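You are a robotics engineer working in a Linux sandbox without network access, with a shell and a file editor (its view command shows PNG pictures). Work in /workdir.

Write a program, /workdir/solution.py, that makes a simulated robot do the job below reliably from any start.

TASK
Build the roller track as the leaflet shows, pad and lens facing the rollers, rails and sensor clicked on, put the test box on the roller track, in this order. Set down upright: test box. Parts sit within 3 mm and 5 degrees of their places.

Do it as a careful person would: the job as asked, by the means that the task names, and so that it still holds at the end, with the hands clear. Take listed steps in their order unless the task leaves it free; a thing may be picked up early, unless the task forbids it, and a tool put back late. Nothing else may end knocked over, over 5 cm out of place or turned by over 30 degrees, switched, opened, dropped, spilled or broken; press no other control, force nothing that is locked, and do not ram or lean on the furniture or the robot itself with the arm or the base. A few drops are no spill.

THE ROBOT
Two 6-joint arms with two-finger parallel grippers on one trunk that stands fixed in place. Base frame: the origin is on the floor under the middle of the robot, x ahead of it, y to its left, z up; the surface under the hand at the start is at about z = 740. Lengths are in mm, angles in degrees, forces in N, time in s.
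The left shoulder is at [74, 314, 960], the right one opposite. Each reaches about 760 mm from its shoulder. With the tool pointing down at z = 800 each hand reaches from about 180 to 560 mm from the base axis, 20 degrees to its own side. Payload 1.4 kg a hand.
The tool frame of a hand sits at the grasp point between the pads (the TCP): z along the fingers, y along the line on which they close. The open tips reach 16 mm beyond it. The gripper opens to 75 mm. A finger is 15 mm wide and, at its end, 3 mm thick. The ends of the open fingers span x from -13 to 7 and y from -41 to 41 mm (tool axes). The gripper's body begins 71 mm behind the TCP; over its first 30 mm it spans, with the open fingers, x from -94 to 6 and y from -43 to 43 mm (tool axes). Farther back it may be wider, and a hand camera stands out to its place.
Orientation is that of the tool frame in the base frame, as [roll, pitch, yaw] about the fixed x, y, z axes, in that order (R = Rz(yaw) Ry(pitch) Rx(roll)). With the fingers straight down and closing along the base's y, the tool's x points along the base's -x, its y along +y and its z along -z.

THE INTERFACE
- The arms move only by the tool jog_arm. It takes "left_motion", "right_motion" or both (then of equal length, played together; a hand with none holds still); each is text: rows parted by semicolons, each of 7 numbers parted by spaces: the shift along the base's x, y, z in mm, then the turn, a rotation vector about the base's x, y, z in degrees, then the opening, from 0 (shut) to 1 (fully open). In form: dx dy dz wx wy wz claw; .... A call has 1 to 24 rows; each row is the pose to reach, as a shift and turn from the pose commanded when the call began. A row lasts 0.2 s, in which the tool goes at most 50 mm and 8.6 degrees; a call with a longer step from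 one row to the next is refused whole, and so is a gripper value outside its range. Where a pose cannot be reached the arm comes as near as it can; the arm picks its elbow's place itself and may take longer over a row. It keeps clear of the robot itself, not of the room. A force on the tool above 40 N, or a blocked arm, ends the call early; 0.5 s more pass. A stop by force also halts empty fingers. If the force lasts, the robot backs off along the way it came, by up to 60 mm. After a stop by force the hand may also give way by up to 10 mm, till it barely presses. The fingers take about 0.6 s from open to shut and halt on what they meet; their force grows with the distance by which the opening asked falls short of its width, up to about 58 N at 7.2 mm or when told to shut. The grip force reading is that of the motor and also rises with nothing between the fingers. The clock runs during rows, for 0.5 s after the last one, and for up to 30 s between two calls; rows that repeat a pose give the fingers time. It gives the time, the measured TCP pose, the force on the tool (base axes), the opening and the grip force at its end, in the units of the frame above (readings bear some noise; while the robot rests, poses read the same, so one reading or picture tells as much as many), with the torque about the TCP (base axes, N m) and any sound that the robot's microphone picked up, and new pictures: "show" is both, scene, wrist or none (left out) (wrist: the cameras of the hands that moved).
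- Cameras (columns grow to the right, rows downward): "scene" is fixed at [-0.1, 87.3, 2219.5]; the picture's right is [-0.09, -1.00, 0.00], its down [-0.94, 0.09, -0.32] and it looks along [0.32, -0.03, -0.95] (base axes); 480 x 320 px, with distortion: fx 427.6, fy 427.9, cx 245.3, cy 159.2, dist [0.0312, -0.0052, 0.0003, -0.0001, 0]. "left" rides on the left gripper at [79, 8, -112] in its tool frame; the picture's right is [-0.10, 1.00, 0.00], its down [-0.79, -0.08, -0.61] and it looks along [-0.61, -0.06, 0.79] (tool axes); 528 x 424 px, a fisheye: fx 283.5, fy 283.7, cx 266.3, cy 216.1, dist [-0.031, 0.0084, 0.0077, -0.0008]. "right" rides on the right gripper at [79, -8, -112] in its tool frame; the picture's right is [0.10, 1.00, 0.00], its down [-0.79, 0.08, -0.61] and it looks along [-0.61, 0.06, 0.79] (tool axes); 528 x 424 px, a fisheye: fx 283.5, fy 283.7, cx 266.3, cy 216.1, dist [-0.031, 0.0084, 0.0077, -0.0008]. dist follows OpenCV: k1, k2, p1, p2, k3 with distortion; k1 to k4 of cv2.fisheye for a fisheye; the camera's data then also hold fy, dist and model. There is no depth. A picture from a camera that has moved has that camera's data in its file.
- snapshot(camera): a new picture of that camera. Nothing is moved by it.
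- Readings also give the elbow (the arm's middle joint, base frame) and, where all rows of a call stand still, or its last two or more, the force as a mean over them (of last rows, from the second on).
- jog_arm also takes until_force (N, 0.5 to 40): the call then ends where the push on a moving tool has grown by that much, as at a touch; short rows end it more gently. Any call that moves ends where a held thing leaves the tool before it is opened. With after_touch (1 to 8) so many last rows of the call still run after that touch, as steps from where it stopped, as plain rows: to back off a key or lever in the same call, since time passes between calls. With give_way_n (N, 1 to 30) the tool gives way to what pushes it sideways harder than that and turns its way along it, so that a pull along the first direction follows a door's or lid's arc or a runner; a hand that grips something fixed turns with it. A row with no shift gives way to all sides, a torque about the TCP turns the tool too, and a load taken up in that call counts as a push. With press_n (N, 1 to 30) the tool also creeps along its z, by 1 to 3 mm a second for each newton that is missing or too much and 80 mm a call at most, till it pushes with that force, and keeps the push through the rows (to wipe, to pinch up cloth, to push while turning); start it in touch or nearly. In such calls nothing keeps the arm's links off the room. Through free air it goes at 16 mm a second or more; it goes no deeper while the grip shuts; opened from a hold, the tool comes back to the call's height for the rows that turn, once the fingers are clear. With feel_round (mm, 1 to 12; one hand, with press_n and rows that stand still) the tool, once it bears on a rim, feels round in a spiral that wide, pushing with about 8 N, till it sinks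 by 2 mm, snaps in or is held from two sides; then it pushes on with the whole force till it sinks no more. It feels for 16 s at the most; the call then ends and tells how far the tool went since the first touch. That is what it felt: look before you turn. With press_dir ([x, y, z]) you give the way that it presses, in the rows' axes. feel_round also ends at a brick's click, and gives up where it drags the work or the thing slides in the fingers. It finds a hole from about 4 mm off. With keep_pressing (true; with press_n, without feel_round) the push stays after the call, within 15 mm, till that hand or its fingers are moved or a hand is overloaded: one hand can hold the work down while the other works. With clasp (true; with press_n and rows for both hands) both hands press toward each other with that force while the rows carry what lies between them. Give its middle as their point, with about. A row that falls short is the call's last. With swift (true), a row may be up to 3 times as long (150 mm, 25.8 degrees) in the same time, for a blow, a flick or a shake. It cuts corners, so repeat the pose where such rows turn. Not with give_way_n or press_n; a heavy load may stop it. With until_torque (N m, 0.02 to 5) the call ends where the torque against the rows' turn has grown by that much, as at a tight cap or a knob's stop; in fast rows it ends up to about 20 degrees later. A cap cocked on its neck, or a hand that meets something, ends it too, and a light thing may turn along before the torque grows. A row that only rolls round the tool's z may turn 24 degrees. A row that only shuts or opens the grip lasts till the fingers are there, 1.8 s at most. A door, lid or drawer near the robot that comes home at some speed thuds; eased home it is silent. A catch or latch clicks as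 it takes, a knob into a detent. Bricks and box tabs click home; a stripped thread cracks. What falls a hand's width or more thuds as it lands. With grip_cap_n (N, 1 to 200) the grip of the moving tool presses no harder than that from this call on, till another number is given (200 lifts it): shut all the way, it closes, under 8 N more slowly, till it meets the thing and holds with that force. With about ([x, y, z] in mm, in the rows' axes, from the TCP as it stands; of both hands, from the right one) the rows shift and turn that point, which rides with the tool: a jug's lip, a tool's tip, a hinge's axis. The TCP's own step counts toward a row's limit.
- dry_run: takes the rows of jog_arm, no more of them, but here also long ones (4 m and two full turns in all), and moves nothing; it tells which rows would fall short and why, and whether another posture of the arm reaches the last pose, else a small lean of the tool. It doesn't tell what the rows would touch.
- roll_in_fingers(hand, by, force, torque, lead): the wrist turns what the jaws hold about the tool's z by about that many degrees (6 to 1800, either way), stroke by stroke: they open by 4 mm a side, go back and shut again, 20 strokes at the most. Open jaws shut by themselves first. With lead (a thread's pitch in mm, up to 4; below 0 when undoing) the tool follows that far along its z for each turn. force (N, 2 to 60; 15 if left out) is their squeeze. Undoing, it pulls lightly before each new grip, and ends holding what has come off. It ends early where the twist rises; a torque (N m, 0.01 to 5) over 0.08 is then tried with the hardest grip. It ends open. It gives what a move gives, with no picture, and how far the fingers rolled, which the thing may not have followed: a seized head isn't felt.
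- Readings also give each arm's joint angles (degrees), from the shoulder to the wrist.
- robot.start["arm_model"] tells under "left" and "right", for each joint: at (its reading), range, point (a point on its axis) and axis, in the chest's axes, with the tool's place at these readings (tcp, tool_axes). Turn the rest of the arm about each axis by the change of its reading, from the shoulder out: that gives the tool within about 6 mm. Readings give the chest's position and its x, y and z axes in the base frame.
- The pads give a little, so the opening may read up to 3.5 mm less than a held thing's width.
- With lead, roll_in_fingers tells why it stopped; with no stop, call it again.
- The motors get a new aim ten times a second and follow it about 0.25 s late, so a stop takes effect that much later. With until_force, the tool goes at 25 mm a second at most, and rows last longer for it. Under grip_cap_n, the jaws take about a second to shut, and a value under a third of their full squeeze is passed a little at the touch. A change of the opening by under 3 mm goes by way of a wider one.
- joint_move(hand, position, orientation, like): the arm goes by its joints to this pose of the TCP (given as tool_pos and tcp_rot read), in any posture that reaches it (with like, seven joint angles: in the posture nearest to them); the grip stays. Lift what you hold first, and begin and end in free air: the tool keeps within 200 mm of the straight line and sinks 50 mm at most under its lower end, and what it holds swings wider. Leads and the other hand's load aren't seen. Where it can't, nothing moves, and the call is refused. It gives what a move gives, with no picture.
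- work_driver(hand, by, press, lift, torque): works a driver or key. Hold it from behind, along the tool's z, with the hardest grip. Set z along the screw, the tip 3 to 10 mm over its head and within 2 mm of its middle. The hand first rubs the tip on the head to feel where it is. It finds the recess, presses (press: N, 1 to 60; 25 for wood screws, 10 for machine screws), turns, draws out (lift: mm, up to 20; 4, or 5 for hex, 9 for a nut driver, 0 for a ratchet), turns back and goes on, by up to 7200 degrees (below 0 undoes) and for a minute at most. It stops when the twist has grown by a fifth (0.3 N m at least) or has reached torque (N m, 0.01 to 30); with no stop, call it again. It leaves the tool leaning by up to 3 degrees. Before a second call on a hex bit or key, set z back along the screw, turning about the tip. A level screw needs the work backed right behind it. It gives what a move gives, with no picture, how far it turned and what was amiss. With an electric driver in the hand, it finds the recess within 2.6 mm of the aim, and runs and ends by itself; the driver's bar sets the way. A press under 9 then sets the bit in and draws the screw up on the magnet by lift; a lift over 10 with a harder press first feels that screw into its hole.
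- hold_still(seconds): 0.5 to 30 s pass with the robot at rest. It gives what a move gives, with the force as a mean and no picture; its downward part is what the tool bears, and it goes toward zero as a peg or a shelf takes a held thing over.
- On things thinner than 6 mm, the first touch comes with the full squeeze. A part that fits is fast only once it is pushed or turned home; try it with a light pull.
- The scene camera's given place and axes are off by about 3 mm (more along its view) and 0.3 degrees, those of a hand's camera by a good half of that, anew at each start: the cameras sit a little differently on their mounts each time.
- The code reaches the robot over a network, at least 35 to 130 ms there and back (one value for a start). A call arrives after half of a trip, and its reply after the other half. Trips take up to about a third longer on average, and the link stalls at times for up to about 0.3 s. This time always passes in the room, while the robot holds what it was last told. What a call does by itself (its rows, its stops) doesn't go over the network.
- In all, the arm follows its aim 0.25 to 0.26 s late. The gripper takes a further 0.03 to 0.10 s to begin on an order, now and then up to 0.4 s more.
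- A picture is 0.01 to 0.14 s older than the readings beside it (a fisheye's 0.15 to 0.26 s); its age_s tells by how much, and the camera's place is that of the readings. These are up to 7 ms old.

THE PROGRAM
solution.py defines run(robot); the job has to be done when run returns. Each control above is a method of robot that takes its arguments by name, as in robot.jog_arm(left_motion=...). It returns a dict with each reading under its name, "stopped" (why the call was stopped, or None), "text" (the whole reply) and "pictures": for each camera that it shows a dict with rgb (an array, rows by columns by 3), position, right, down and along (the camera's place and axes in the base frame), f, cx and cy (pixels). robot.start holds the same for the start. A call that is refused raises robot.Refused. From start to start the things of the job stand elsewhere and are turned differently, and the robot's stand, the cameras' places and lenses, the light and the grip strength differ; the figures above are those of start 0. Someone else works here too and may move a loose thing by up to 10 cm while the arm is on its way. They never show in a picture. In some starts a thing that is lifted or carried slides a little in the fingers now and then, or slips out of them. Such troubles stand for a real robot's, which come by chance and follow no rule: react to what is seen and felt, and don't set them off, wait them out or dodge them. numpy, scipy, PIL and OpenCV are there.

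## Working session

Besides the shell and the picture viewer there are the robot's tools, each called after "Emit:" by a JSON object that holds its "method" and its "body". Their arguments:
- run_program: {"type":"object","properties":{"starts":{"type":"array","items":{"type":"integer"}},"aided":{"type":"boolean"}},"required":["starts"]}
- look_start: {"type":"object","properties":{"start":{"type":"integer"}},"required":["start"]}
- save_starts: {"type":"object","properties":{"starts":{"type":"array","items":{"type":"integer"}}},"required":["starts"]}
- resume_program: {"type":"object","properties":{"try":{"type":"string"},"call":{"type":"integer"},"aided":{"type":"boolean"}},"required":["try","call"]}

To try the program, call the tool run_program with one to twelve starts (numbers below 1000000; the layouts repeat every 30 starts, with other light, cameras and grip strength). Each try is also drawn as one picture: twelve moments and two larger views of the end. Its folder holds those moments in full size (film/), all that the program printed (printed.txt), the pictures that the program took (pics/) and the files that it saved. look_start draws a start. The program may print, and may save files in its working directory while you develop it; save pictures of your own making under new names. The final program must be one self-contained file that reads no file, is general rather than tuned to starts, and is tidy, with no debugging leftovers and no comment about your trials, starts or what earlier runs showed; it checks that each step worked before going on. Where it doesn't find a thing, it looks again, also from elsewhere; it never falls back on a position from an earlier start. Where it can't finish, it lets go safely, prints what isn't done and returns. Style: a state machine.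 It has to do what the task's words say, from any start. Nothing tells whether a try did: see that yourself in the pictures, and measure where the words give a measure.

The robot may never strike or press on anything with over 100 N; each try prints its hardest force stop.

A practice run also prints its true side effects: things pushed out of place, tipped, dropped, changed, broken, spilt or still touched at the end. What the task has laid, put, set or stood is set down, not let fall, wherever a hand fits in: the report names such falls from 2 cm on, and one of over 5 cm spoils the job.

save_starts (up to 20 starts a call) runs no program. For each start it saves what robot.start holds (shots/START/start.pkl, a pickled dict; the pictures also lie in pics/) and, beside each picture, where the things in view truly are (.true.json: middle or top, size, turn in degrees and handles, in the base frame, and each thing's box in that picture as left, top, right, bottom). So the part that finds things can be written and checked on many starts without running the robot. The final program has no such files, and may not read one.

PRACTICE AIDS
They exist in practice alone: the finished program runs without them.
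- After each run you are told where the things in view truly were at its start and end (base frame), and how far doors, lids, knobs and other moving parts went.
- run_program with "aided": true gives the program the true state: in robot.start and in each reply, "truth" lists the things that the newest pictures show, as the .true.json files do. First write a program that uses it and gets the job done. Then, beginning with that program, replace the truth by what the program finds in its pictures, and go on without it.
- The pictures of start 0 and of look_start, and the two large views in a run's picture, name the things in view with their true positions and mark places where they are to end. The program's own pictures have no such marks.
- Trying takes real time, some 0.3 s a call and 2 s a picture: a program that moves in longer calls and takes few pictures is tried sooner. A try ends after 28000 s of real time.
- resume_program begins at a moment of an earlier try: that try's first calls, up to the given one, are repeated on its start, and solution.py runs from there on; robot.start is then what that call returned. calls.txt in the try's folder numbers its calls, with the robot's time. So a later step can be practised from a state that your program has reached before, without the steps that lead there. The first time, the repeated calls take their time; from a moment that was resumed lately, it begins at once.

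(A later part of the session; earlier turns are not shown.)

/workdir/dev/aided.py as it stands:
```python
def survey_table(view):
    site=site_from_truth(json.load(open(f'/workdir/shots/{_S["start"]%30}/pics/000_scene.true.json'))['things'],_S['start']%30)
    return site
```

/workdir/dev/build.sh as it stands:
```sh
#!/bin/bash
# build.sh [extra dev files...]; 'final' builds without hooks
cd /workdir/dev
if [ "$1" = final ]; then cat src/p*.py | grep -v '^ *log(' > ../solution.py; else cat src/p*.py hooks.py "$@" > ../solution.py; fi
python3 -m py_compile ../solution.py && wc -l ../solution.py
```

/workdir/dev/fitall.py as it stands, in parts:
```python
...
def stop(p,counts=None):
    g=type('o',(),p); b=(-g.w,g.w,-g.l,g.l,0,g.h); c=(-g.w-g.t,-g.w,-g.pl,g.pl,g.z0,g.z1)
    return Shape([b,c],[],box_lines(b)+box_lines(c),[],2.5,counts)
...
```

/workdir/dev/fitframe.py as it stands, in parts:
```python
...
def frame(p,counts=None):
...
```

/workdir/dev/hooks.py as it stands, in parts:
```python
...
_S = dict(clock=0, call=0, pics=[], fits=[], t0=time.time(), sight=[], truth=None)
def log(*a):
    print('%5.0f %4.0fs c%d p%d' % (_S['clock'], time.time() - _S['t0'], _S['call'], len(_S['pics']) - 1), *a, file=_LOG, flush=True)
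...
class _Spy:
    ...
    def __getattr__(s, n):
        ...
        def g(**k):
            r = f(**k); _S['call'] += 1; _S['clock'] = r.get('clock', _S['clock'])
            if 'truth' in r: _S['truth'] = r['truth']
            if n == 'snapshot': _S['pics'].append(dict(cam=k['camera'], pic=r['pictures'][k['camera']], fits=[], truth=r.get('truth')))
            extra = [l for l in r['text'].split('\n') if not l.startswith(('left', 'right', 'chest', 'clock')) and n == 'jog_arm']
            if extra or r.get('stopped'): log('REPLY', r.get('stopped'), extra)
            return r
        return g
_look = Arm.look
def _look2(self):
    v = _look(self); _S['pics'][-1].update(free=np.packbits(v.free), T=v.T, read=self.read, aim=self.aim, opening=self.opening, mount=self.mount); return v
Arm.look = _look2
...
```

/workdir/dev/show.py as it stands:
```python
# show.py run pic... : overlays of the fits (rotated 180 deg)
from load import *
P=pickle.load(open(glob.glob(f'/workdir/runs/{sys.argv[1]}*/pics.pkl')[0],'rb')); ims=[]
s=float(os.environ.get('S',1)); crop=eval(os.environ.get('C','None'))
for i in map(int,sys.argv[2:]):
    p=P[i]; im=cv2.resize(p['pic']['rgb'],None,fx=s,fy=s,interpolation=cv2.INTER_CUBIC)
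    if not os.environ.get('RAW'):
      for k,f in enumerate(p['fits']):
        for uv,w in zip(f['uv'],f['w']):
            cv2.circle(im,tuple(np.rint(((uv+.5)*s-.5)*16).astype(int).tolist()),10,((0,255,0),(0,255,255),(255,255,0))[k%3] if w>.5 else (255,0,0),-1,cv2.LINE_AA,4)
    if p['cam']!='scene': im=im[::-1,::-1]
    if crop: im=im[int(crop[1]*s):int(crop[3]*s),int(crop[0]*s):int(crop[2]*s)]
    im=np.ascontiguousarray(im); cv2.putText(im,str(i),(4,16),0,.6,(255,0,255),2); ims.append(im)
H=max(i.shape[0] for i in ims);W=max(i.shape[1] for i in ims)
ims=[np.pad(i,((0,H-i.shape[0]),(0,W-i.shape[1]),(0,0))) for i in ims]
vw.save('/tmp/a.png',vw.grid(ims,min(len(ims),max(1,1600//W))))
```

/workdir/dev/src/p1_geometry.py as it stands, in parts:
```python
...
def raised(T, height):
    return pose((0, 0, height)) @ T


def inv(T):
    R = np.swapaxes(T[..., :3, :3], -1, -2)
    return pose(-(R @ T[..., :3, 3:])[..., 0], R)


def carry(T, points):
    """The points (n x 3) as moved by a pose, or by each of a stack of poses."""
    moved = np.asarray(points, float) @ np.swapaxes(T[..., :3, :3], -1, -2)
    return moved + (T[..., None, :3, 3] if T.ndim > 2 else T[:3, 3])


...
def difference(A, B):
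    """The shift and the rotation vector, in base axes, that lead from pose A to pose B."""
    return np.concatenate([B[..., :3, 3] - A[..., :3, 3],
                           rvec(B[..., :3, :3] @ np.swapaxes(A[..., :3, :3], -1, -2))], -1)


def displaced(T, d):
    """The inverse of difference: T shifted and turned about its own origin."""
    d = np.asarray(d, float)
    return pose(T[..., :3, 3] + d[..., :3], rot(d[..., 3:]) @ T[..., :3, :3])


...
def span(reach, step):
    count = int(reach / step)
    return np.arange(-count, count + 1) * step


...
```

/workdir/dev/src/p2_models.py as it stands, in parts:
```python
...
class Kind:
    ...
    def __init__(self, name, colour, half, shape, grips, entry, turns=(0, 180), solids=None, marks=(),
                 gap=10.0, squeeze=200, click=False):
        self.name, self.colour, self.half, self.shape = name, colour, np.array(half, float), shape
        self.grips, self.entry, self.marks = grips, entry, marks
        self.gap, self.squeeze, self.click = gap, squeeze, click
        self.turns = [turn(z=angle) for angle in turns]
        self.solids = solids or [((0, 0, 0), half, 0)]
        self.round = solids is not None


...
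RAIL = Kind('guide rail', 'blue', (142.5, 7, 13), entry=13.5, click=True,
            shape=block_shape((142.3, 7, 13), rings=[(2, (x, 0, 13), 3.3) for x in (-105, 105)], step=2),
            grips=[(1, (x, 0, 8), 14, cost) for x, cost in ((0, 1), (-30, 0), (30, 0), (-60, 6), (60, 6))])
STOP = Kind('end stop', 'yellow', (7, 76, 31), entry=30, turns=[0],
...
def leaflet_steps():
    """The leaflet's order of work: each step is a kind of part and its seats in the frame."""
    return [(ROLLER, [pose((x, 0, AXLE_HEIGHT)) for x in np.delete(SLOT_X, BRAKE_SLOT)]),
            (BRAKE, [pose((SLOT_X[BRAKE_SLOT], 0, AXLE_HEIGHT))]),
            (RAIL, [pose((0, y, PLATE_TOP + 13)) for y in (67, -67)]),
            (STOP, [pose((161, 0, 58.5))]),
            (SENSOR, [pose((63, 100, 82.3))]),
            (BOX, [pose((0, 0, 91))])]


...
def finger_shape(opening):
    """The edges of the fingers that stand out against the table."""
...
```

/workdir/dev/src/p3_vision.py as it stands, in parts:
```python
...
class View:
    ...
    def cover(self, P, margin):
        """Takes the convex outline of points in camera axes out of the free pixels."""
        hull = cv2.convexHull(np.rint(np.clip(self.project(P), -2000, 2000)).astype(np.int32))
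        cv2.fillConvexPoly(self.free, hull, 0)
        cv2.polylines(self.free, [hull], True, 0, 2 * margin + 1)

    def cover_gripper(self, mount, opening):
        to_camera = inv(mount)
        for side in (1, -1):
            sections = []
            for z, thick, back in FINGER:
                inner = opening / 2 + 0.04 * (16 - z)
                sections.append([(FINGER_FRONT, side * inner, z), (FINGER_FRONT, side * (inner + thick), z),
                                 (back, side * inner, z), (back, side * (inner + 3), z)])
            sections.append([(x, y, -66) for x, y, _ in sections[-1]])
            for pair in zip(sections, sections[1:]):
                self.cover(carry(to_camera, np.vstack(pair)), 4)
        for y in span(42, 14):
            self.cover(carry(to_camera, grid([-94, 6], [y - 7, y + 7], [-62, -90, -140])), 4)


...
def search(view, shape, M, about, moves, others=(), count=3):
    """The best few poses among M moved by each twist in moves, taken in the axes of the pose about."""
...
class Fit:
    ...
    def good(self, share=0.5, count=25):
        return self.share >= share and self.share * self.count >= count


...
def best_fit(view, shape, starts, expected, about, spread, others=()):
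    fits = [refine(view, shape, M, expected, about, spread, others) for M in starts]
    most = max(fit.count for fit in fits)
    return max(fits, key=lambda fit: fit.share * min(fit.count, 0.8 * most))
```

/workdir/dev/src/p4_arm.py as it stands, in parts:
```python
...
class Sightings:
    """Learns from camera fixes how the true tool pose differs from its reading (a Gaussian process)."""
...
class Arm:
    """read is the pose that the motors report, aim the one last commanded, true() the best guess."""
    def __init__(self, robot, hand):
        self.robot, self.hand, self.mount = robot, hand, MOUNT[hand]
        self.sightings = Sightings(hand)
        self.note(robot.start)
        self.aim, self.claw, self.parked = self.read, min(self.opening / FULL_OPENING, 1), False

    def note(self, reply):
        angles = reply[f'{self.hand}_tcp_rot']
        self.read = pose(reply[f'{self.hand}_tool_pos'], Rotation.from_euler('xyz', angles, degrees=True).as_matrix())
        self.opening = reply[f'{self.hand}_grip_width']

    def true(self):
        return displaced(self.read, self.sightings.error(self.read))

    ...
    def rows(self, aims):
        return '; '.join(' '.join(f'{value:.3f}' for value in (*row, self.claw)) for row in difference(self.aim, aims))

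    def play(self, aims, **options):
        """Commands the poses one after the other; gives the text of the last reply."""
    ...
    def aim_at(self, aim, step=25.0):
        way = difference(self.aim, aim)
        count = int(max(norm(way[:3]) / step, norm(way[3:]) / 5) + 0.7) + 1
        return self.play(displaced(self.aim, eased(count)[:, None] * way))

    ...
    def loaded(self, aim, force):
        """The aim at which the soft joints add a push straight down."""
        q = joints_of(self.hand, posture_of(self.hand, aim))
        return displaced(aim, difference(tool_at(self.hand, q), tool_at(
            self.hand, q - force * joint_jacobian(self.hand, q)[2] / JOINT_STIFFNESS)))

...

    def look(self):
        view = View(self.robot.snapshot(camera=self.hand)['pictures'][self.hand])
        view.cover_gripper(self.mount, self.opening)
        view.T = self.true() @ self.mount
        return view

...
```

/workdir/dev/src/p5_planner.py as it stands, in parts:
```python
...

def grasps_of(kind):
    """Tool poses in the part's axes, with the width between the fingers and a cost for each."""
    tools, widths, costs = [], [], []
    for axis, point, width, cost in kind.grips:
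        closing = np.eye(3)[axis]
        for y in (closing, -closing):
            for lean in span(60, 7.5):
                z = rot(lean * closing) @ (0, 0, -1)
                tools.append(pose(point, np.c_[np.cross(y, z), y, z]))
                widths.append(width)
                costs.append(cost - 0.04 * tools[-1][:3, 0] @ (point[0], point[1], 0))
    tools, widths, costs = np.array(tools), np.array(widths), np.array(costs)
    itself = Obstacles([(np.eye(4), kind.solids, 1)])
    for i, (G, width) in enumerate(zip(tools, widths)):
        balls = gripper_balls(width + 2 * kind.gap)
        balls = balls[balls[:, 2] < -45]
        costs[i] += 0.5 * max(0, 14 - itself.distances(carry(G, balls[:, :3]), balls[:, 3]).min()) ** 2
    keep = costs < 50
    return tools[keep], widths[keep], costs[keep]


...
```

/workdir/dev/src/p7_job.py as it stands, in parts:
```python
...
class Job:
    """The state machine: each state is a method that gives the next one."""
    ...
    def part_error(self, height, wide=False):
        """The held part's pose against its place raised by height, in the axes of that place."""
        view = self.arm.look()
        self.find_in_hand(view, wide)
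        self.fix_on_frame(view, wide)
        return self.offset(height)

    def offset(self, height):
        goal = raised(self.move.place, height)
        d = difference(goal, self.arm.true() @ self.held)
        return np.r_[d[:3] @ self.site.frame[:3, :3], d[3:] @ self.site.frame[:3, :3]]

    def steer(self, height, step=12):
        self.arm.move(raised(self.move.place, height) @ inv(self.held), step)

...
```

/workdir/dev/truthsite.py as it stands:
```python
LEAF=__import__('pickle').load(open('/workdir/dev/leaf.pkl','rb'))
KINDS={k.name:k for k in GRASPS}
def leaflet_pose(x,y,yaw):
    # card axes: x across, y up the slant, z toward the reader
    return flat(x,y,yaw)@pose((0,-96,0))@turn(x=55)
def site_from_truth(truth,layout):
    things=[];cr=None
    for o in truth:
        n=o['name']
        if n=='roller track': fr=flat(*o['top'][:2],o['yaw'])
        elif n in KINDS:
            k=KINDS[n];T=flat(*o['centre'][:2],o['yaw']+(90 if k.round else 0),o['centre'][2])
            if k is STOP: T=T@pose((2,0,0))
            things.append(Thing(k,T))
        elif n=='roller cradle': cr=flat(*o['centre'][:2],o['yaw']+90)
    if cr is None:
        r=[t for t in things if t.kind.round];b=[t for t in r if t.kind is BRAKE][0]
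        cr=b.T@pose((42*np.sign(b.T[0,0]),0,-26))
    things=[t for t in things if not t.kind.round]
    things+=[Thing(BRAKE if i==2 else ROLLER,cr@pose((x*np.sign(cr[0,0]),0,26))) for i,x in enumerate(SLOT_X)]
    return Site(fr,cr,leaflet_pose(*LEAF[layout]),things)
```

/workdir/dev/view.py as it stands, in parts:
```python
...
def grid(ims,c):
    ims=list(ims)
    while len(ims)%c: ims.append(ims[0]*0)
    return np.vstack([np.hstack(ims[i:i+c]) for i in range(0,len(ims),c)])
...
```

View /tmp/a.png

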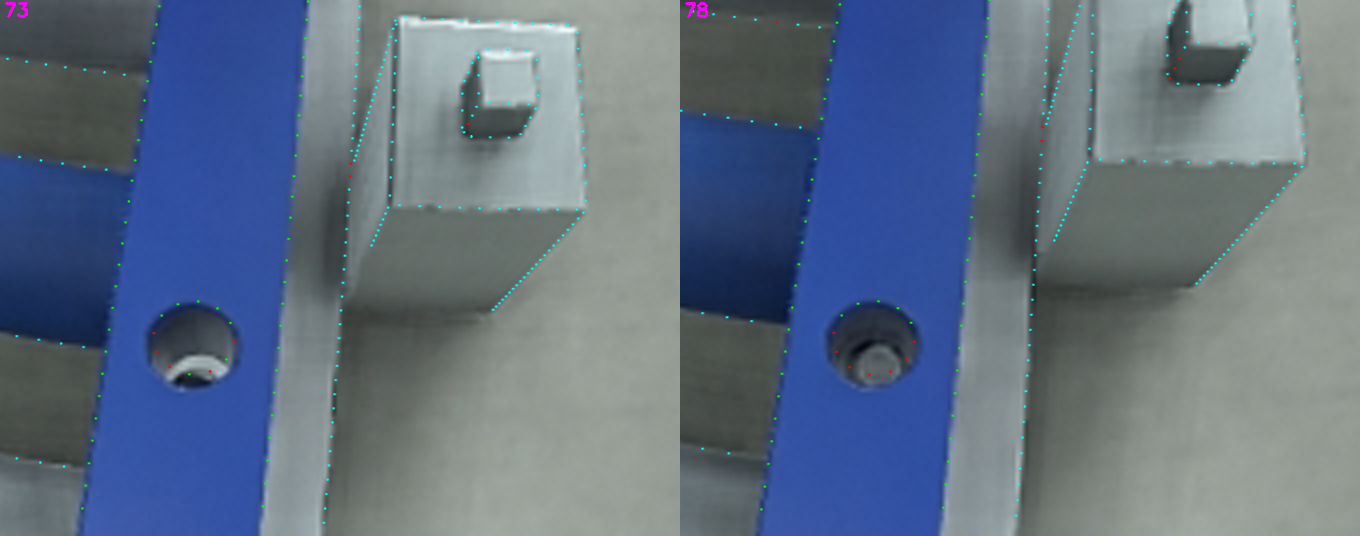

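```bash
cd /workdir/dev
python3 - <<'E'
s=open('src/p2_models.py').read()
s=s.replace("rings=[(2, (x, 0, 13), 3.3) for x in (-105, 105)], step=2)","rings=[(2, (x, 0, 13), 3.85) for x in (-105, 105)] * 2, step=2)")
s=s.replace("grips=[(1, (x, 0, 8), 14, cost) for x, cost in ((0, 1), (-30, 0), (30, 0), (-60, 6), (60, 6))])","grips=[(1, (x, 0, 8), 14, (x / 32) ** 2) for x in span(90, 15)], eye=(105, 0, 13))")
s=s.replace("gap=10.0, squeeze=200, click=False):","gap=10.0, squeeze=200, click=False, eye=None):").replace("self.gap, self.squeeze, self.click = gap, squeeze, click","self.gap, self.squeeze, self.click, self.eye = gap, squeeze, click, eye")
s=s.replace("PLATE_TOP + 13)","71)").replace("(161, 0, 58.5)","(161, 0, 59)").replace("(63, 100, 82.3)","(63, 100, 83)")
open('src/p2_models.py','w').write(s)
s=open('src/p5_planner.py').read()
s=s.replace("costs.append(cost - 0.04 * tools[-1][:3, 0] @ (point[0], point[1], 0))","costs.append(cost + (0 if kind.eye is None or in_sight(tools[-1], kind.eye) else 12))")
s=s.replace('''def grasps_of(kind):''','''def in_sight(grasp, point):
    """Whether the hand camera sees this point of the held part, or its twin, clear of the fingers."""
    x, _, z = carry(inv(grasp), [point, np.multiply(point, (-1, -1, 1))]).T
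    return bool(((x > 22) & (x < 79 + 0.02 * (z + 112)) & (z > -70)).any())


def grasps_of(kind):''')
open('src/p5_planner.py','w').write(s)
s=open('src/p3_vision.py').read()
s=s.replace("self.cover(carry(to_camera, np.vstack(pair)), 4)","self.cover(carry(to_camera, np.vstack(pair)), 2)")
open('src/p3_vision.py','w').write(s)
s=open('src/p4_arm.py').read()
s=s.replace('''        view.cover_gripper(self.mount, self.opening)
''','''        if not self.calibrated:
            self.calibrate(view)
        view.cover_gripper(self.mount, self.opening)
''').replace('''    def look(self):''','''    def calibrate(self, view):
        """Finds from the fingers' edges how the camera sits on its mount."""
        shape, M = finger_shape(self.opening), inv(self.mount)
        starts = search(view, shape, M, np.eye(4), grid(span(4, 1), span(4, 1), span(3, 1.5), [0], [0], [0]))
        fit = best_fit(view, shape, starts, M, np.eye(4), (1.2, 1.2, 1.0, 0.12, 0.12, 0.12))
        if fit.good(0.6):
            self.mount, self.calibrated = inv(fit.M), True

    def look(self):''').replace("self.sightings = Sightings(hand)","self.sightings, self.calibrated = Sightings(hand), False")
open('src/p4_arm.py','w').write(s)
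s=open('hooks.py').read()
s=s.replace("mount=self.mount); return v","mount=self.mount, state=_state()); return v")
s=s.replace("_look = Arm.look","""def _state():
    j = _S['job']; s = j.site; m = j.move
    return s and dict(frame=s.frame, cradle=s.cradle, leaflet=s.leaflet, things=[(t.kind.name, t.T, t.seat) for t in s.things], held=j.held, target=m and s.things.index(m.thing) if m and m.thing in s.things else None, place=m and m.place)
_init = Job.__init__
def _init2(self, robot): _S['job'] = self; _init(self, robot)
Job.__init__ = _init2
_look = Arm.look""")
s=s.replace("if extra or r.get('stopped')","_S['last'] = r\n            if extra or r.get('stopped')")
open('hooks.py','w').write(s)
E
cat > x1.py <<'E'
_ls=leaflet_steps
def leaflet_steps(): return _ls()[2:3]
def set_down(self):
    arm, move, kind = self.arm, self.move, self.move.thing.kind
    rs=np.random.RandomState(_S['start']); F=self.site.frame[:3,:3]
    self.part_error(kind.entry + 35, wide=True)
    self.steer(kind.entry+10); self.part_error(kind.entry+10)
    self.steer(kind.entry+10); self.part_error(kind.entry+10)
    def peck(land,up):
        arm.play(np.array([displaced(land,up*k) for k in (1,1,.66,.33,0)]+[arm.loaded(land,f) for f in (1,2,2)]))
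    up=np.r_[F@(2,3,9),0,0,1.]
    land=displaced(arm.aim,difference(arm.true()@self.held,raised(move.place,kind.entry)))
    first=len([t for t in self.site.things if t.seat is not None])==0
    for n in range(14 if first else 3):
        peck(land,up); pre=self.offset(0); off=self.part_error(0); log('peck',np.round(pre,1),np.array2string(off,precision=2))
        d=-difference(raised(move.place,kind.entry),arm.true()@self.held); d[2]=0
        if off[2]<kind.entry-2.5:
            log('IN'); 
            if not first: break
            arm.aim_at(raised(land,15)); d=np.r_[rs.randn(2)*2,0,0,0,rs.randn()*.4]
        land=displaced(land@self.held,d)@inv(self.held)
    if first:
        land=displaced(land,np.r_[F@(0,2.5,0),0,0,0]); peck(land,up); log('slide0',self.part_error(0)); a=arm.aim
        for k in range(1,7):
            arm.aim_at(displaced(a,np.r_[F@(0,-1.5*k,0),0,0,0])); log('slide',k,self.part_error(0))
        arm.aim_at(raised(land,15)); land=displaced(land,np.r_[F@(1,-1,0),0,0,0]); peck(land,up); log('feel0',self.part_error(0))
    else:
        arm.aim_at(raised(land,15)); land=displaced(land,np.r_[F@(1.5,1.5,0),0,0,0.3]); peck(land,up); log('feel0',self.part_error(0))
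    r=self.robot.jog_arm(**{arm.hand+'_motion':arm.rows(np.array([arm.aim]*3))},press_n=10,feel_round=4,press_dir=[0,0,-1]); arm.note(r)
    log('feel',self.part_error(0),r[arm.hand+'_wrist_force'],[l for l in r['text'].split('\n') if ':' not in l[:25] or 'feel' in l])
    r=self.robot.joint_move(hand=arm.hand,position=list(arm.read[:3,3]+[0,0,1]),orientation=r[arm.hand+'_tcp_rot']); arm.note(r); arm.aim=arm.read
    log('after',self.part_error(0),r[arm.hand+'_wrist_force'])
    return self.release
Job.set_down=set_down
E
./build.sh truthsite.py aided.py x1.py
```

```text
1399 ../solution.py
```

Emit:
{"method": "run_program", "body": {"starts": [3,8,12], "aided": true}}

```text
start 3: the program ran to its end; ended at 167 s after 107 calls; force stops 0; side effects: none; picture: runs/010_start3/film.png
truly, at the start (base frame, mm): track roller middle [276.0, 257.0, 766.0], turned -173.0 degrees; track roller middle [318.0, 261.0, 766.0], turned -173.0 degrees; track roller middle [401.0, 271.0, 766.0], turned -173.0 degrees; track roller middle [443.0, 276.0, 766.0], turned -173.0 degrees; track roller middle [484.0, 281.0, 766.0], turned -173.0 degrees; brake roller middle [359.0, 266.0, 766.0], turned -173.0 degrees; track roller middle [526.0, 285.0, 766.0], turned -173.0 degrees; end stop middle [559.0, -302.0, 771.0], turned -64.0 degrees; guide rail middle [248.0, -70.0, 753.0], turned 73.0 degrees; guide rail middle [316.0, 148.0, 753.0], turned 178.0 degrees; photo sensor middle [278.0, -421.0, 765.0], turned 57.0 degrees; test box middle [265.0, -296.0, 775.0], turned 163.0 degrees; roller track top [405.0, -41.0, 796.0], turned -90.0 degrees; roller cradle middle [400.0, 271.0, 754.0], turned -83.0 degrees
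truly, at the end (base frame, mm): track roller middle [276.0, 257.0, 766.0], turned -173.0 degrees; track roller middle [318.0, 261.0, 766.0], turned -173.0 degrees; track roller middle [401.0, 271.0, 766.0], turned -173.0 degrees; track roller middle [443.0, 276.0, 766.0], turned -173.0 degrees; track roller middle [484.0, 281.0, 766.0], turned -173.0 degrees; brake roller middle [359.0, 266.0, 766.0], turned -173.0 degrees; track roller middle [526.0, 285.0, 766.0], turned -173.0 degrees; end stop middle [559.0, -302.0, 771.0], turned -64.0 degrees; guide rail middle [472.0, -41.0, 811.0], turned 90.0 degrees; guide rail middle [338.0, -41.0, 812.0], turned 90.0 degrees; photo sensor middle [278.0, -421.0, 765.0], turned 57.0 degrees; test box middle [265.0, -296.0, 775.0], turned 163.0 degrees; roller track top [405.0, -41.0, 796.0], turned -90.0 degrees

start 8: the program ran to its end; ended at 114 s after 78 calls; force stops 0; side effects: none; picture: runs/010_start8/film.png
truly, at the start (base frame, mm): track roller middle [293.0, 257.0, 766.0], turned 172.0 degrees; track roller middle [334.0, 251.0, 766.0], turned 172.0 degrees; track roller middle [418.0, 240.0, 766.0], turned 172.0 degrees; track roller middle [459.0, 235.0, 766.0], turned 172.0 degrees; track roller middle [501.0, 229.0, 766.0], turned 172.0 degrees; brake roller middle [376.0, 246.0, 766.0], turned 172.0 degrees; track roller middle [543.0, 224.0, 766.0], turned 172.0 degrees; end stop middle [301.0, -364.0, 771.0], turned -12.0 degrees; guide rail middle [242.0, -46.0, 753.0], turned 87.0 degrees; guide rail middle [293.0, -18.0, 753.0], turned -87.0 degrees; photo sensor middle [565.0, -260.0, 765.0], turned -38.0 degrees; test box middle [413.0, -504.0, 775.0], turned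 -46.0 degrees; roller track top [455.0, -41.0, 796.0], turned -90.0 degrees; roller cradle middle [417.0, 241.0, 754.0], turned -98.0 degrees
truly, at the end (base frame, mm): track roller middle [293.0, 257.0, 766.0], turned 172.0 degrees; track roller middle [334.0, 251.0, 766.0], turned 172.0 degrees; track roller middle [418.0, 240.0, 766.0], turned 172.0 degrees; track roller middle [459.0, 235.0, 766.0], turned 172.0 degrees; track roller middle [501.0, 229.0, 766.0], turned 172.0 degrees; brake roller middle [376.0, 246.0, 766.0], turned 172.0 degrees; track roller middle [543.0, 224.0, 766.0], turned 172.0 degrees; end stop middle [301.0, -364.0, 771.0], turned -12.0 degrees; guide rail middle [242.0, -46.0, 753.0], turned 87.0 degrees; guide rail middle [548.0, -38.0, 791.0], turned -98.0 degrees; photo sensor middle [565.0, -260.0, 765.0], turned -38.0 degrees; test box middle [413.0, -504.0, 775.0], turned -46.0 degrees; roller track top [455.0, -41.0, 796.0], turned -90.0 degrees; leaflet middle [791.0, -70.0, 873.0], turned -84.0 degrees; roller cradle middle [417.0, 241.0, 754.0], turned -98.0 degrees
release: the guide rail is not seen in its seat

start 12: the program ran to its end; ended at 109 s after 75 calls; force stops 0; side effects: none; picture: runs/010_start12/film.png
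truly, at the start (base frame, mm): track roller middle [323.0, 171.0, 766.0], turned -180.0 degrees; track roller middle [365.0, 171.0, 766.0], turned -180.0 degrees; track roller middle [449.0, 171.0, 766.0], turned -180.0 degrees; track roller middle [491.0, 172.0, 766.0], turned -180.0 degrees; track roller middle [533.0, 172.0, 766.0], turned -180.0 degrees; brake roller middle [407.0, 171.0, 766.0], turned -180.0 degrees; track roller middle [575.0, 172.0, 766.0], turned -180.0 degrees; end stop middle [275.0, -497.0, 771.0], turned 144.0 degrees; guide rail middle [281.0, -69.0, 753.0], turned 73.0 degrees; guide rail middle [378.0, -387.0, 753.0], turned -177.0 degrees; photo sensor middle [671.0, -290.0, 765.0], turned -42.0 degrees; test box middle [466.0, -516.0, 775.0], turned 20.0 degrees; roller track top [455.0, -141.0, 796.0], turned -90.0 degrees; roller cradle middle [449.0, 171.0, 754.0], turned -90.0 degrees
truly, at the end (base frame, mm): track roller middle [323.0, 171.0, 766.0], turned -180.0 degrees; track roller middle [365.0, 171.0, 766.0], turned -180.0 degrees; track roller middle [449.0, 171.0, 766.0], turned -180.0 degrees; track roller middle [491.0, 172.0, 766.0], turned -180.0 degrees; track roller middle [533.0, 172.0, 766.0], turned -180.0 degrees; brake roller middle [407.0, 171.0, 766.0], turned -180.0 degrees; track roller middle [575.0, 172.0, 766.0], turned -180.0 degrees; end stop middle [275.0, -497.0, 771.0], turned 144.0 degrees; guide rail middle [281.0, -69.0, 753.0], turned 73.0 degrees; guide rail middle [545.0, -137.0, 791.0], turned -95.0 degrees; photo sensor middle [671.0, -290.0, 765.0], turned -42.0 degrees; test box middle [466.0, -516.0, 775.0], turned 20.0 degrees; roller track top [455.0, -141.0, 796.0], turned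 -90.0 degrees; leaflet middle [746.0, -27.0, 873.0], turned -83.0 degrees; roller cradle middle [449.0, 171.0, 754.0], turned -90.0 degrees
release: the guide rail is not seen in its seat
```

```bash
cd /workdir/runs; for f in 010*; do ls -l --time-style=full-iso $f/solution.py $f/pics.pkl | cut -c30-; grep -v -e 'fit n' -e 'STATE [cgbsr]' $f/log.txt | cut -c7-200; done
```

```text
0858 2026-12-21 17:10:27.859892754 +0000 010_start12/pics.pkl
6457 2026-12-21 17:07:23.876278449 +0000 010_start12/solution.py
  23s c8 p2 STATE approach guide rail right seat [ 378. -387.  753.] [ 522. -141.  811.] grasp [-30.   0.   8.] [ 0.1  0.  -1. ]
  61s c24 p8 peck [ 2.6 -0.6 12.5 -0.1  0.2  0.1] [ 3.14 -0.6  13.53 -0.11  0.21  0.06]
  65s c26 p9 peck [-0.4  0.6 13.7 -0.   0.2  0. ] [ 1.02  1.08 13.17 -0.02  0.15 -0.1 ]
  69s c28 p10 peck [-0.9 -0.5 14.   0.  -0.  -0.4] [-1.01 -0.51 14.21  0.07  0.15 -0.36]
  74s c30 p11 peck [-0.2  0.  13.8 -0.1  0.   0.3] [-0.9  -0.23 13.57 -0.19  0.18  0.33]
  78s c32 p12 peck [ 0.  -0.2 12.  -0.1  0.1  0. ] [-0.39 -0.35 12.2  -0.09  0.16  0.08]
  83s c34 p13 peck [-0.2 -0.9 12.4 -0.1 -0.   0.2] [ 0.45 -0.64 12.6   0.02 -0.01  0.04]
  87s c36 p14 peck [ 0.5  0.6 13.9  0.2 -0.1 -0.2] [ 0.37  0.46 14.14  0.28 -0.02 -0.16]
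  92s c38 p15 peck [-0.   0.6 14.5  0.3 -0.   0.1] [ 0.19  1.22 14.74  0.22  0.    0.03]
  96s c40 p16 peck [ 0.4 -0.6 13.7 -0.1 -0.1  0.1] [ 0.79 -0.79 13.74 -0.08 -0.1   0.13]
 100s c42 p17 peck [ 0.5  0.4 13.4 -0.3  0.  -0.1] [ 0.12  0.17 12.82 -0.23 -0.28 -0.06]
 105s c44 p18 peck [ 0.1 -1.6 10.9 -0.2 -0.2  0. ] [ 0.27 -0.99 10.96 -0.1  -0.24 -0.01]
 105s c44 p18 IN
 111s c47 p19 peck [ 0.2  0.3 13.3  0.2 -0.   0.2] [-0.45 -0.49 13.15  0.04 -0.12  0.26]
 115s c49 p20 peck [-0.6 -0.1 13.5 -0.2 -0.  -0.1] [-0.28 -0.06 14.   -0.15  0.13 -0.07]
 119s c51 p21 peck [ 0.1  1.3 14.7  0.2  0.   0.1] [ 0.01  1.2  14.78  0.21  0.08  0.01]
 123s c53 p22 slide0 [ 1.1  1.1 12.4 -0.1 -0.  -0.1]
 126s c55 p23 slide 1 [ 1.   1.1 12.4 -0.   0.1 -0. ]
 130s c57 p24 slide 2 [ 1.3  0.1 11.2 -0.2 -0.1 -0. ]
 133s c59 p25 slide 3 [ 1.7 -1.1 10.9 -0.1 -0.2  0. ]
 136s c61 p26 slide 4 [ 2.  -2.2 11.  -0.1 -0.  -0. ]
 140s c63 p27 slide 5 [ 2.8 -4.1 11.4  0.1 -0.3 -0.1]
 143s c65 p28 slide 6 [ 3.  -4.9 11.1  0.1 -0.4 -0. ]
 148s c68 p29 feel0 [ 1.5  1.2 13.2  0.1  0.   0.1]
 169s c69 p29 REPLY None ['the right tool went since the first touch: [0.1, 0.4, 0.0]']
 172s c70 p30 feel [ 1.   2.2 11.1  3.1 -0.4 -0. ] [2.6, 2.0, 8.3] ["right joints allow a turn about the tool's z of: [200.0, -40.0]", 'the right tool went since the first touch: [0.1, 0.4, 0.0]
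 175s c72 p31 after [ 1.   2.2 11.   2.9 -0.4 -0. ] [-4.6, -0.8, 0.1]
 181s c75 p32 PRINT release: the guide rail is not seen in its seat
 181s c75 p32 END
6718 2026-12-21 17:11:45.539896010 +0000 010_start3/pics.pkl
6457 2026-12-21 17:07:20.051073150 +0000 010_start3/solution.py
  26s c8 p2 STATE approach guide rail right seat [248. -70. 753.] [472. -41. 811.] grasp [-30.   0.   8.] [ 0.1  0.  -1. ]
  66s c24 p8 peck [ 1.4 -2.5 12.   0.  -0.1  0.3] [ 2.88 -1.52 12.48 -0.07 -0.05  0.11]
  70s c26 p9 peck [ 0.5  1.2 14.2  0.1  0.1 -0. ] [ 0.67  1.44 15.09  0.11  0.47 -0.08]
  75s c28 p10 peck [ 0.  -1.1 13.2 -0.2  0.1 -0.1] [-0.11 -1.23 12.7  -0.24  0.02 -0.05]
  80s c30 p11 peck [-1.8  1.  14.   0.2  0.   0. ] [-2.09  0.96 14.7   0.15  0.27  0.06]
  85s c32 p12 peck [ 1.2 -2.  11.8 -0.2 -0.   0.2] [ 0.54 -1.99 11.29 -0.12 -0.4   0.3 ]
  89s c34 p13 peck [-0.3  1.1 12.2  0.3 -0.2 -0.2] [ 0.61  1.12 12.42  0.17  0.1  -0.34]
  94s c36 p14 peck [ 1.1 -0.  11.5 -0.3  0.  -0.2] [ 0.87 -0.34 11.69 -0.1  -0.14 -0.11]
  99s c38 p15 peck [-0.3  0.8 12.8  0.2 -0.   0.2] [-0.11  1.09 12.66  0.06  0.1   0.13]
 103s c40 p16 peck [ 0.3 -1.  12.2 -0.1  0.2 -0. ] [ 0.06 -1.1  12.07 -0.21 -0.01  0.03]
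 108s c42 p17 peck [-0.8  0.8 14.1  0.2 -0.  -0. ] [-0.74  0.81 14.48  0.4   0.24 -0.05]
 112s c44 p18 peck [ 0.4 -0.6 11.4 -0.2 -0.1  0.1] [ 0.11 -0.74 10.68 -0.34 -0.41  0.24]
 112s c44 p18 IN
 117s c47 p19 peck [-1.1  3.1 13.6 -0.2 -0.5  0.2] [-1.84  2.61 13.93 -0.05 -0.33  0.32]
 122s c49 p20 peck [-0.1 -0.3 10.8 -0.  -0.   0.2] [ 0.39 -0.29 10.69 -0.06 -0.14  0.22]
 122s c49 p20 IN
 129s c52 p21 peck [ 1.7 -3.4 13.4  0.1 -0.   0. ] [ 1.96 -2.89 12.86  0.05 -0.34  0.01]
 135s c54 p22 slide0 [-1.1  2.1 15.4  0.3  0.3  0.1]
 138s c56 p23 slide 1 [-0.1  0.3 12.8  0.   0.3  0. ]
 142s c58 p24 slide 2 [ 0.3 -0.5 10.3 -0.1 -0.1 -0. ]
 145s c60 p25 slide 3 [ 0.2 -0.6 10.2  0.  -0.1 -0.1]
 149s c62 p26 slide 4 [-0.2 -0.8  9.5  0.1  0.  -0. ]
 152s c64 p27 slide 5 [-0.3 -1.   8.5  0.4  0.2 -0. ]
 156s c66 p28 slide 6 [-0.3 -1.1  8.4  0.7  0.2  0. ]
 162s c69 p29 feel0 [ 0.3  0.7 13.   0.2  0.2  0.1]
 167s c70 p29 REPLY stopped in row 3 (right hand): it sank and bears again, or is held from two sides; the commanded pose is now the measured one ['the right tool went since the first touch: [0.
 170s c71 p30 feel [-0.6 -0.  -3.2 -1.2 -0.1  0.1] [4.0, 3.9, 1.6] ["right joints allow a turn about the tool's z of: [180.0, -60.0]", 'the right tool went since the first touch: [0.3, 0.4, -0.8
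 173s c73 p31 after [-0.6 -0.1 -3.5 -1.2 -0.2  0.1] [-1.1, 0.1, -0.1]
 179s c76 p32 seated [-0.4 -0.2 -2.1 -0.8  0.6 -0. ]
 179s c76 p32 STATE approach guide rail left seat [316. 148. 753.] [338. -41. 811.] grasp [-60.   0.   8.] [ 0.  0. -1.]
 215s c92 p38 peck [-0.4 -0.6 13.4  0.3 -0.4  0. ] [-1.15  0.19 13.15  0.25 -0.35  0.13]
 220s c94 p39 peck [ 1.   1.7 15.5  0.  -0.1  0. ] [ 0.85  1.58 15.15  0.31 -0.04  0.1 ]
 224s c96 p40 peck [ 0.1  0.9 14.7  0.1  0.1 -0. ] [ 0.51  0.7  15.12 -0.23  0.16 -0.1 ]
 231s c99 p41 feel0 [ 1.7  1.6 15.8  0.2 -0.3  0.3]
 248s c100 p41 REPLY None ['the left tool went since the first touch: [-0.4, 0.1, -3.5]']
 250s c101 p42 feel [ 1.9  0.4  8.6  7.   2.  -0.7] [-1.2, -0.1, 7.6] ["left joints allow a turn about the tool's z of: [80.0, -160.0]", 'the left tool went since the first touch: [-0.4, 0.1, -3
 253s c103 p43 after [ 1.  -0.2  8.5  7.1  2.2 -0.7] [-1.6, 0.8, -0.3]
 259s c106 p44 seated [ 0.  -0.2  0.5  0.2  0.1 -0.1]
 259s c106 p44 STATE finish
 262s c107 p44 END
6415 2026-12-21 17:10:33.143892976 +0000 010_start8/pics.pkl
6457 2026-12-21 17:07:24.067064463 +0000 010_start8/solution.py
  24s c8 p2 STATE approach guide rail right seat [293. -18. 753.] [522. -41. 811.] grasp [-45.   0.   8.] [ 0.4  0.  -0.9]
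  66s c26 p9 peck [ 1.3 -2.  13.4  0.3 -0.5 -0.2] [ 1.81 -1.73 13.76  0.21 -0.51 -0.14]
  71s c28 p10 peck [ 1.8 -0.1 12.  -0.2 -0.1 -0.2] [-0.12 -0.79 12.35 -0.19 -0.02 -0.08]
  75s c30 p11 peck [-3.2  2.  17.6  0.6  0.6  0.3] [-2.42  2.63 15.1   0.1  -1.36 -0.06]
  80s c32 p12 peck [-1.  -0.7  9.8 -0.2 -0.   0.1] [-0.72 -0.58  9.65 -0.35 -0.03 -0.05]
  80s c32 p12 IN
  85s c35 p13 peck [-1.7  0.4 12.4 -0.1 -0.  -1.1] [-0.62  1.1  12.61 -0.28  0.02 -1.23]
  89s c37 p14 peck [-0.1 -0.3  9.9 -0.2  0.1 -0.2] [-0.55 -0.73  9.37 -0.25  0.03 -0.08]
  89s c37 p14 IN
  95s c40 p15 peck [ 4.7 -5.5 11.9 -0.3 -0.1  1.2] [ 3.14 -5.14 13.09 -0.02 -0.16  1.19]
  99s c42 p16 peck [-0.1  2.1 13.4  0.3 -0.  -0.1] [ 1.86  1.94 12.72 -0.17 -0.01 -0.15]
 103s c44 p17 peck [ 0.7  0.8 12.6 -0.1  0.1  0. ] [ 1.58  1.01 12.53 -0.06  0.09 -0.12]
 107s c46 p18 peck [ 0.2 -1.3 12.4 -0.1 -0.3 -0.2] [ 0.09 -1.   12.46 -0.23 -0.24 -0.22]
 112s c48 p19 peck [-0.1 -0.7 11.9  0.  -0.   0.1] [-0.74 -0.81 11.78  0.04 -0.02  0.14]
 116s c50 p20 peck [-0.1 -0.8 12.3 -0.2 -0.1 -0.1] [-0.31 -1.3  12.48 -0.26 -0.18 -0.04]
 121s c52 p21 peck [-0.1 -0.5 11.8  0.  -0.1  0.3] [-1.7   1.41 12.45  0.58  0.12  0.29]
 125s c54 p22 peck [-0.1  1.  12.7  0.1  0.2  0.1] [-0.4  -1.77 12.12 -0.44  0.16  0.11]
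 130s c56 p23 slide0 [ 1.2  3.9 12.5  0.   0.1 -0.4]
 134s c58 p24 slide 1 [ 1.4  3.8 12.7  0.2  0.1 -0.3]
 137s c60 p25 slide 2 [ 1.5  3.7 12.7  0.3  0.1 -0.3]
 140s c62 p26 slide 3 [ 1.8  2.7 12.7  0.5  0.1 -0.2]
 143s c64 p27 slide 4 [ 2.2  1.7 12.6  0.5  0.  -0.2]
 146s c66 p28 slide 5 [ 1.9  1.4 12.4  0.6  0.1 -0.2]
 149s c68 p29 slide 6 [ 2.3  0.1 12.5  0.5  0.1 -0.3]
 155s c71 p30 feel0 [ 1.3  2.  12.7 -0.1 -0.  -0. ]
 175s c72 p30 REPLY None ['the right tool went since the first touch: [-0.3, 0.2, 0.0]']
 177s c73 p31 feel [ 0.5  3.1 17.5  3.4  2.5 -0.7] [-4.7, 1.3, 7.8] ["right joints allow a turn about the tool's z of: [180.0, -50.0]", 'the right tool went since the first touch: [-0.3, 0.2, 0.
 180s c75 p32 after [ 0.5  3.1 17.7  3.2  2.5 -0.7] [-1.3, -0.4, 2.1]
 186s c78 p33 PRINT release: the guide rail is not seen in its seat
 186s c78 p33 END
```

```bash
cd /workdir/dev; cat > x1.py <<'E'
_ls=leaflet_steps
def leaflet_steps(): return _ls()[2:3]
def set_down(self):
    arm, move, kind = self.arm, self.move, self.move.thing.kind
    rs=np.random.RandomState(_S['start']); F=self.site.frame[:3,:3]
    self.part_error(kind.entry + 35, wide=True)
    self.steer(kind.entry+6); self.part_error(kind.entry+6)
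    k=np.arange(22.);s=k/21;z=0*k
    pat={'A':(np.c_[(5-2*s)*np.cos(k*1.257),(5-2*s)*np.sin(k*1.257),z,z,z,.7*np.sin(k*.85)],3.5*s),
         'B':(np.c_[3*np.sin(s*3*np.pi),5*np.sin(k*1.4),z,z,z,.7*np.sin(k*.85)],1+2.5*s),
         'C':(np.c_[5*np.sin(k*1.05),5*np.sin(k*1.4),z,z,z,.7*np.sin(k*.85)],1+2.5*s)}
    def rub(land,p):
        D,f=pat[p]; D=np.c_[D[:,:3]@F.T,D[:,3:]]
        A=displaced(land@self.held,D)@inv(self.held)
        arm.play(np.array([arm.loaded(a,x) for a,x in zip(A,f)]+[arm.loaded(land,f[-1])]*2))
    for trial in range(6):
        p='ABC'[(trial+_S['start'])%3]
        land=displaced(arm.aim,difference(arm.true()@self.held,raised(move.place,kind.entry)))
        for n in range(4):
            rub(land,p); off=self.part_error(0); log('rub',p,n,np.array2string(off,precision=1),'IN' if off[2]<kind.entry-5 else '')
            d=-difference(raised(move.place,kind.entry),arm.true()@self.held); d[2]=0
            if off[2]<kind.entry-5: break
            arm.aim_at(raised(land,5))
            land=displaced(land@self.held,d)@inv(self.held)
        if trial==5 or 'snap' in _S['last']['text'] or off[2]<0: break
        arm.aim_at(raised(land,20)); arm.aim_at(displaced(raised(land,30),rs.randn(6)*[4,4,0,0,0,1])); self.part_error(0)
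        self.steer(kind.entry+6); self.part_error(0)
    if off[2]>kind.entry-5: return None
    for f in (6,9,12): arm.aim_at(arm.loaded(land,f)); log('press',f,self.part_error(0))
    arm.aim_at(arm.read)
    return None
Job.set_down=set_down
E
./build.sh truthsite.py aided.py x1.py
```

```text
1397 ../solution.py
```

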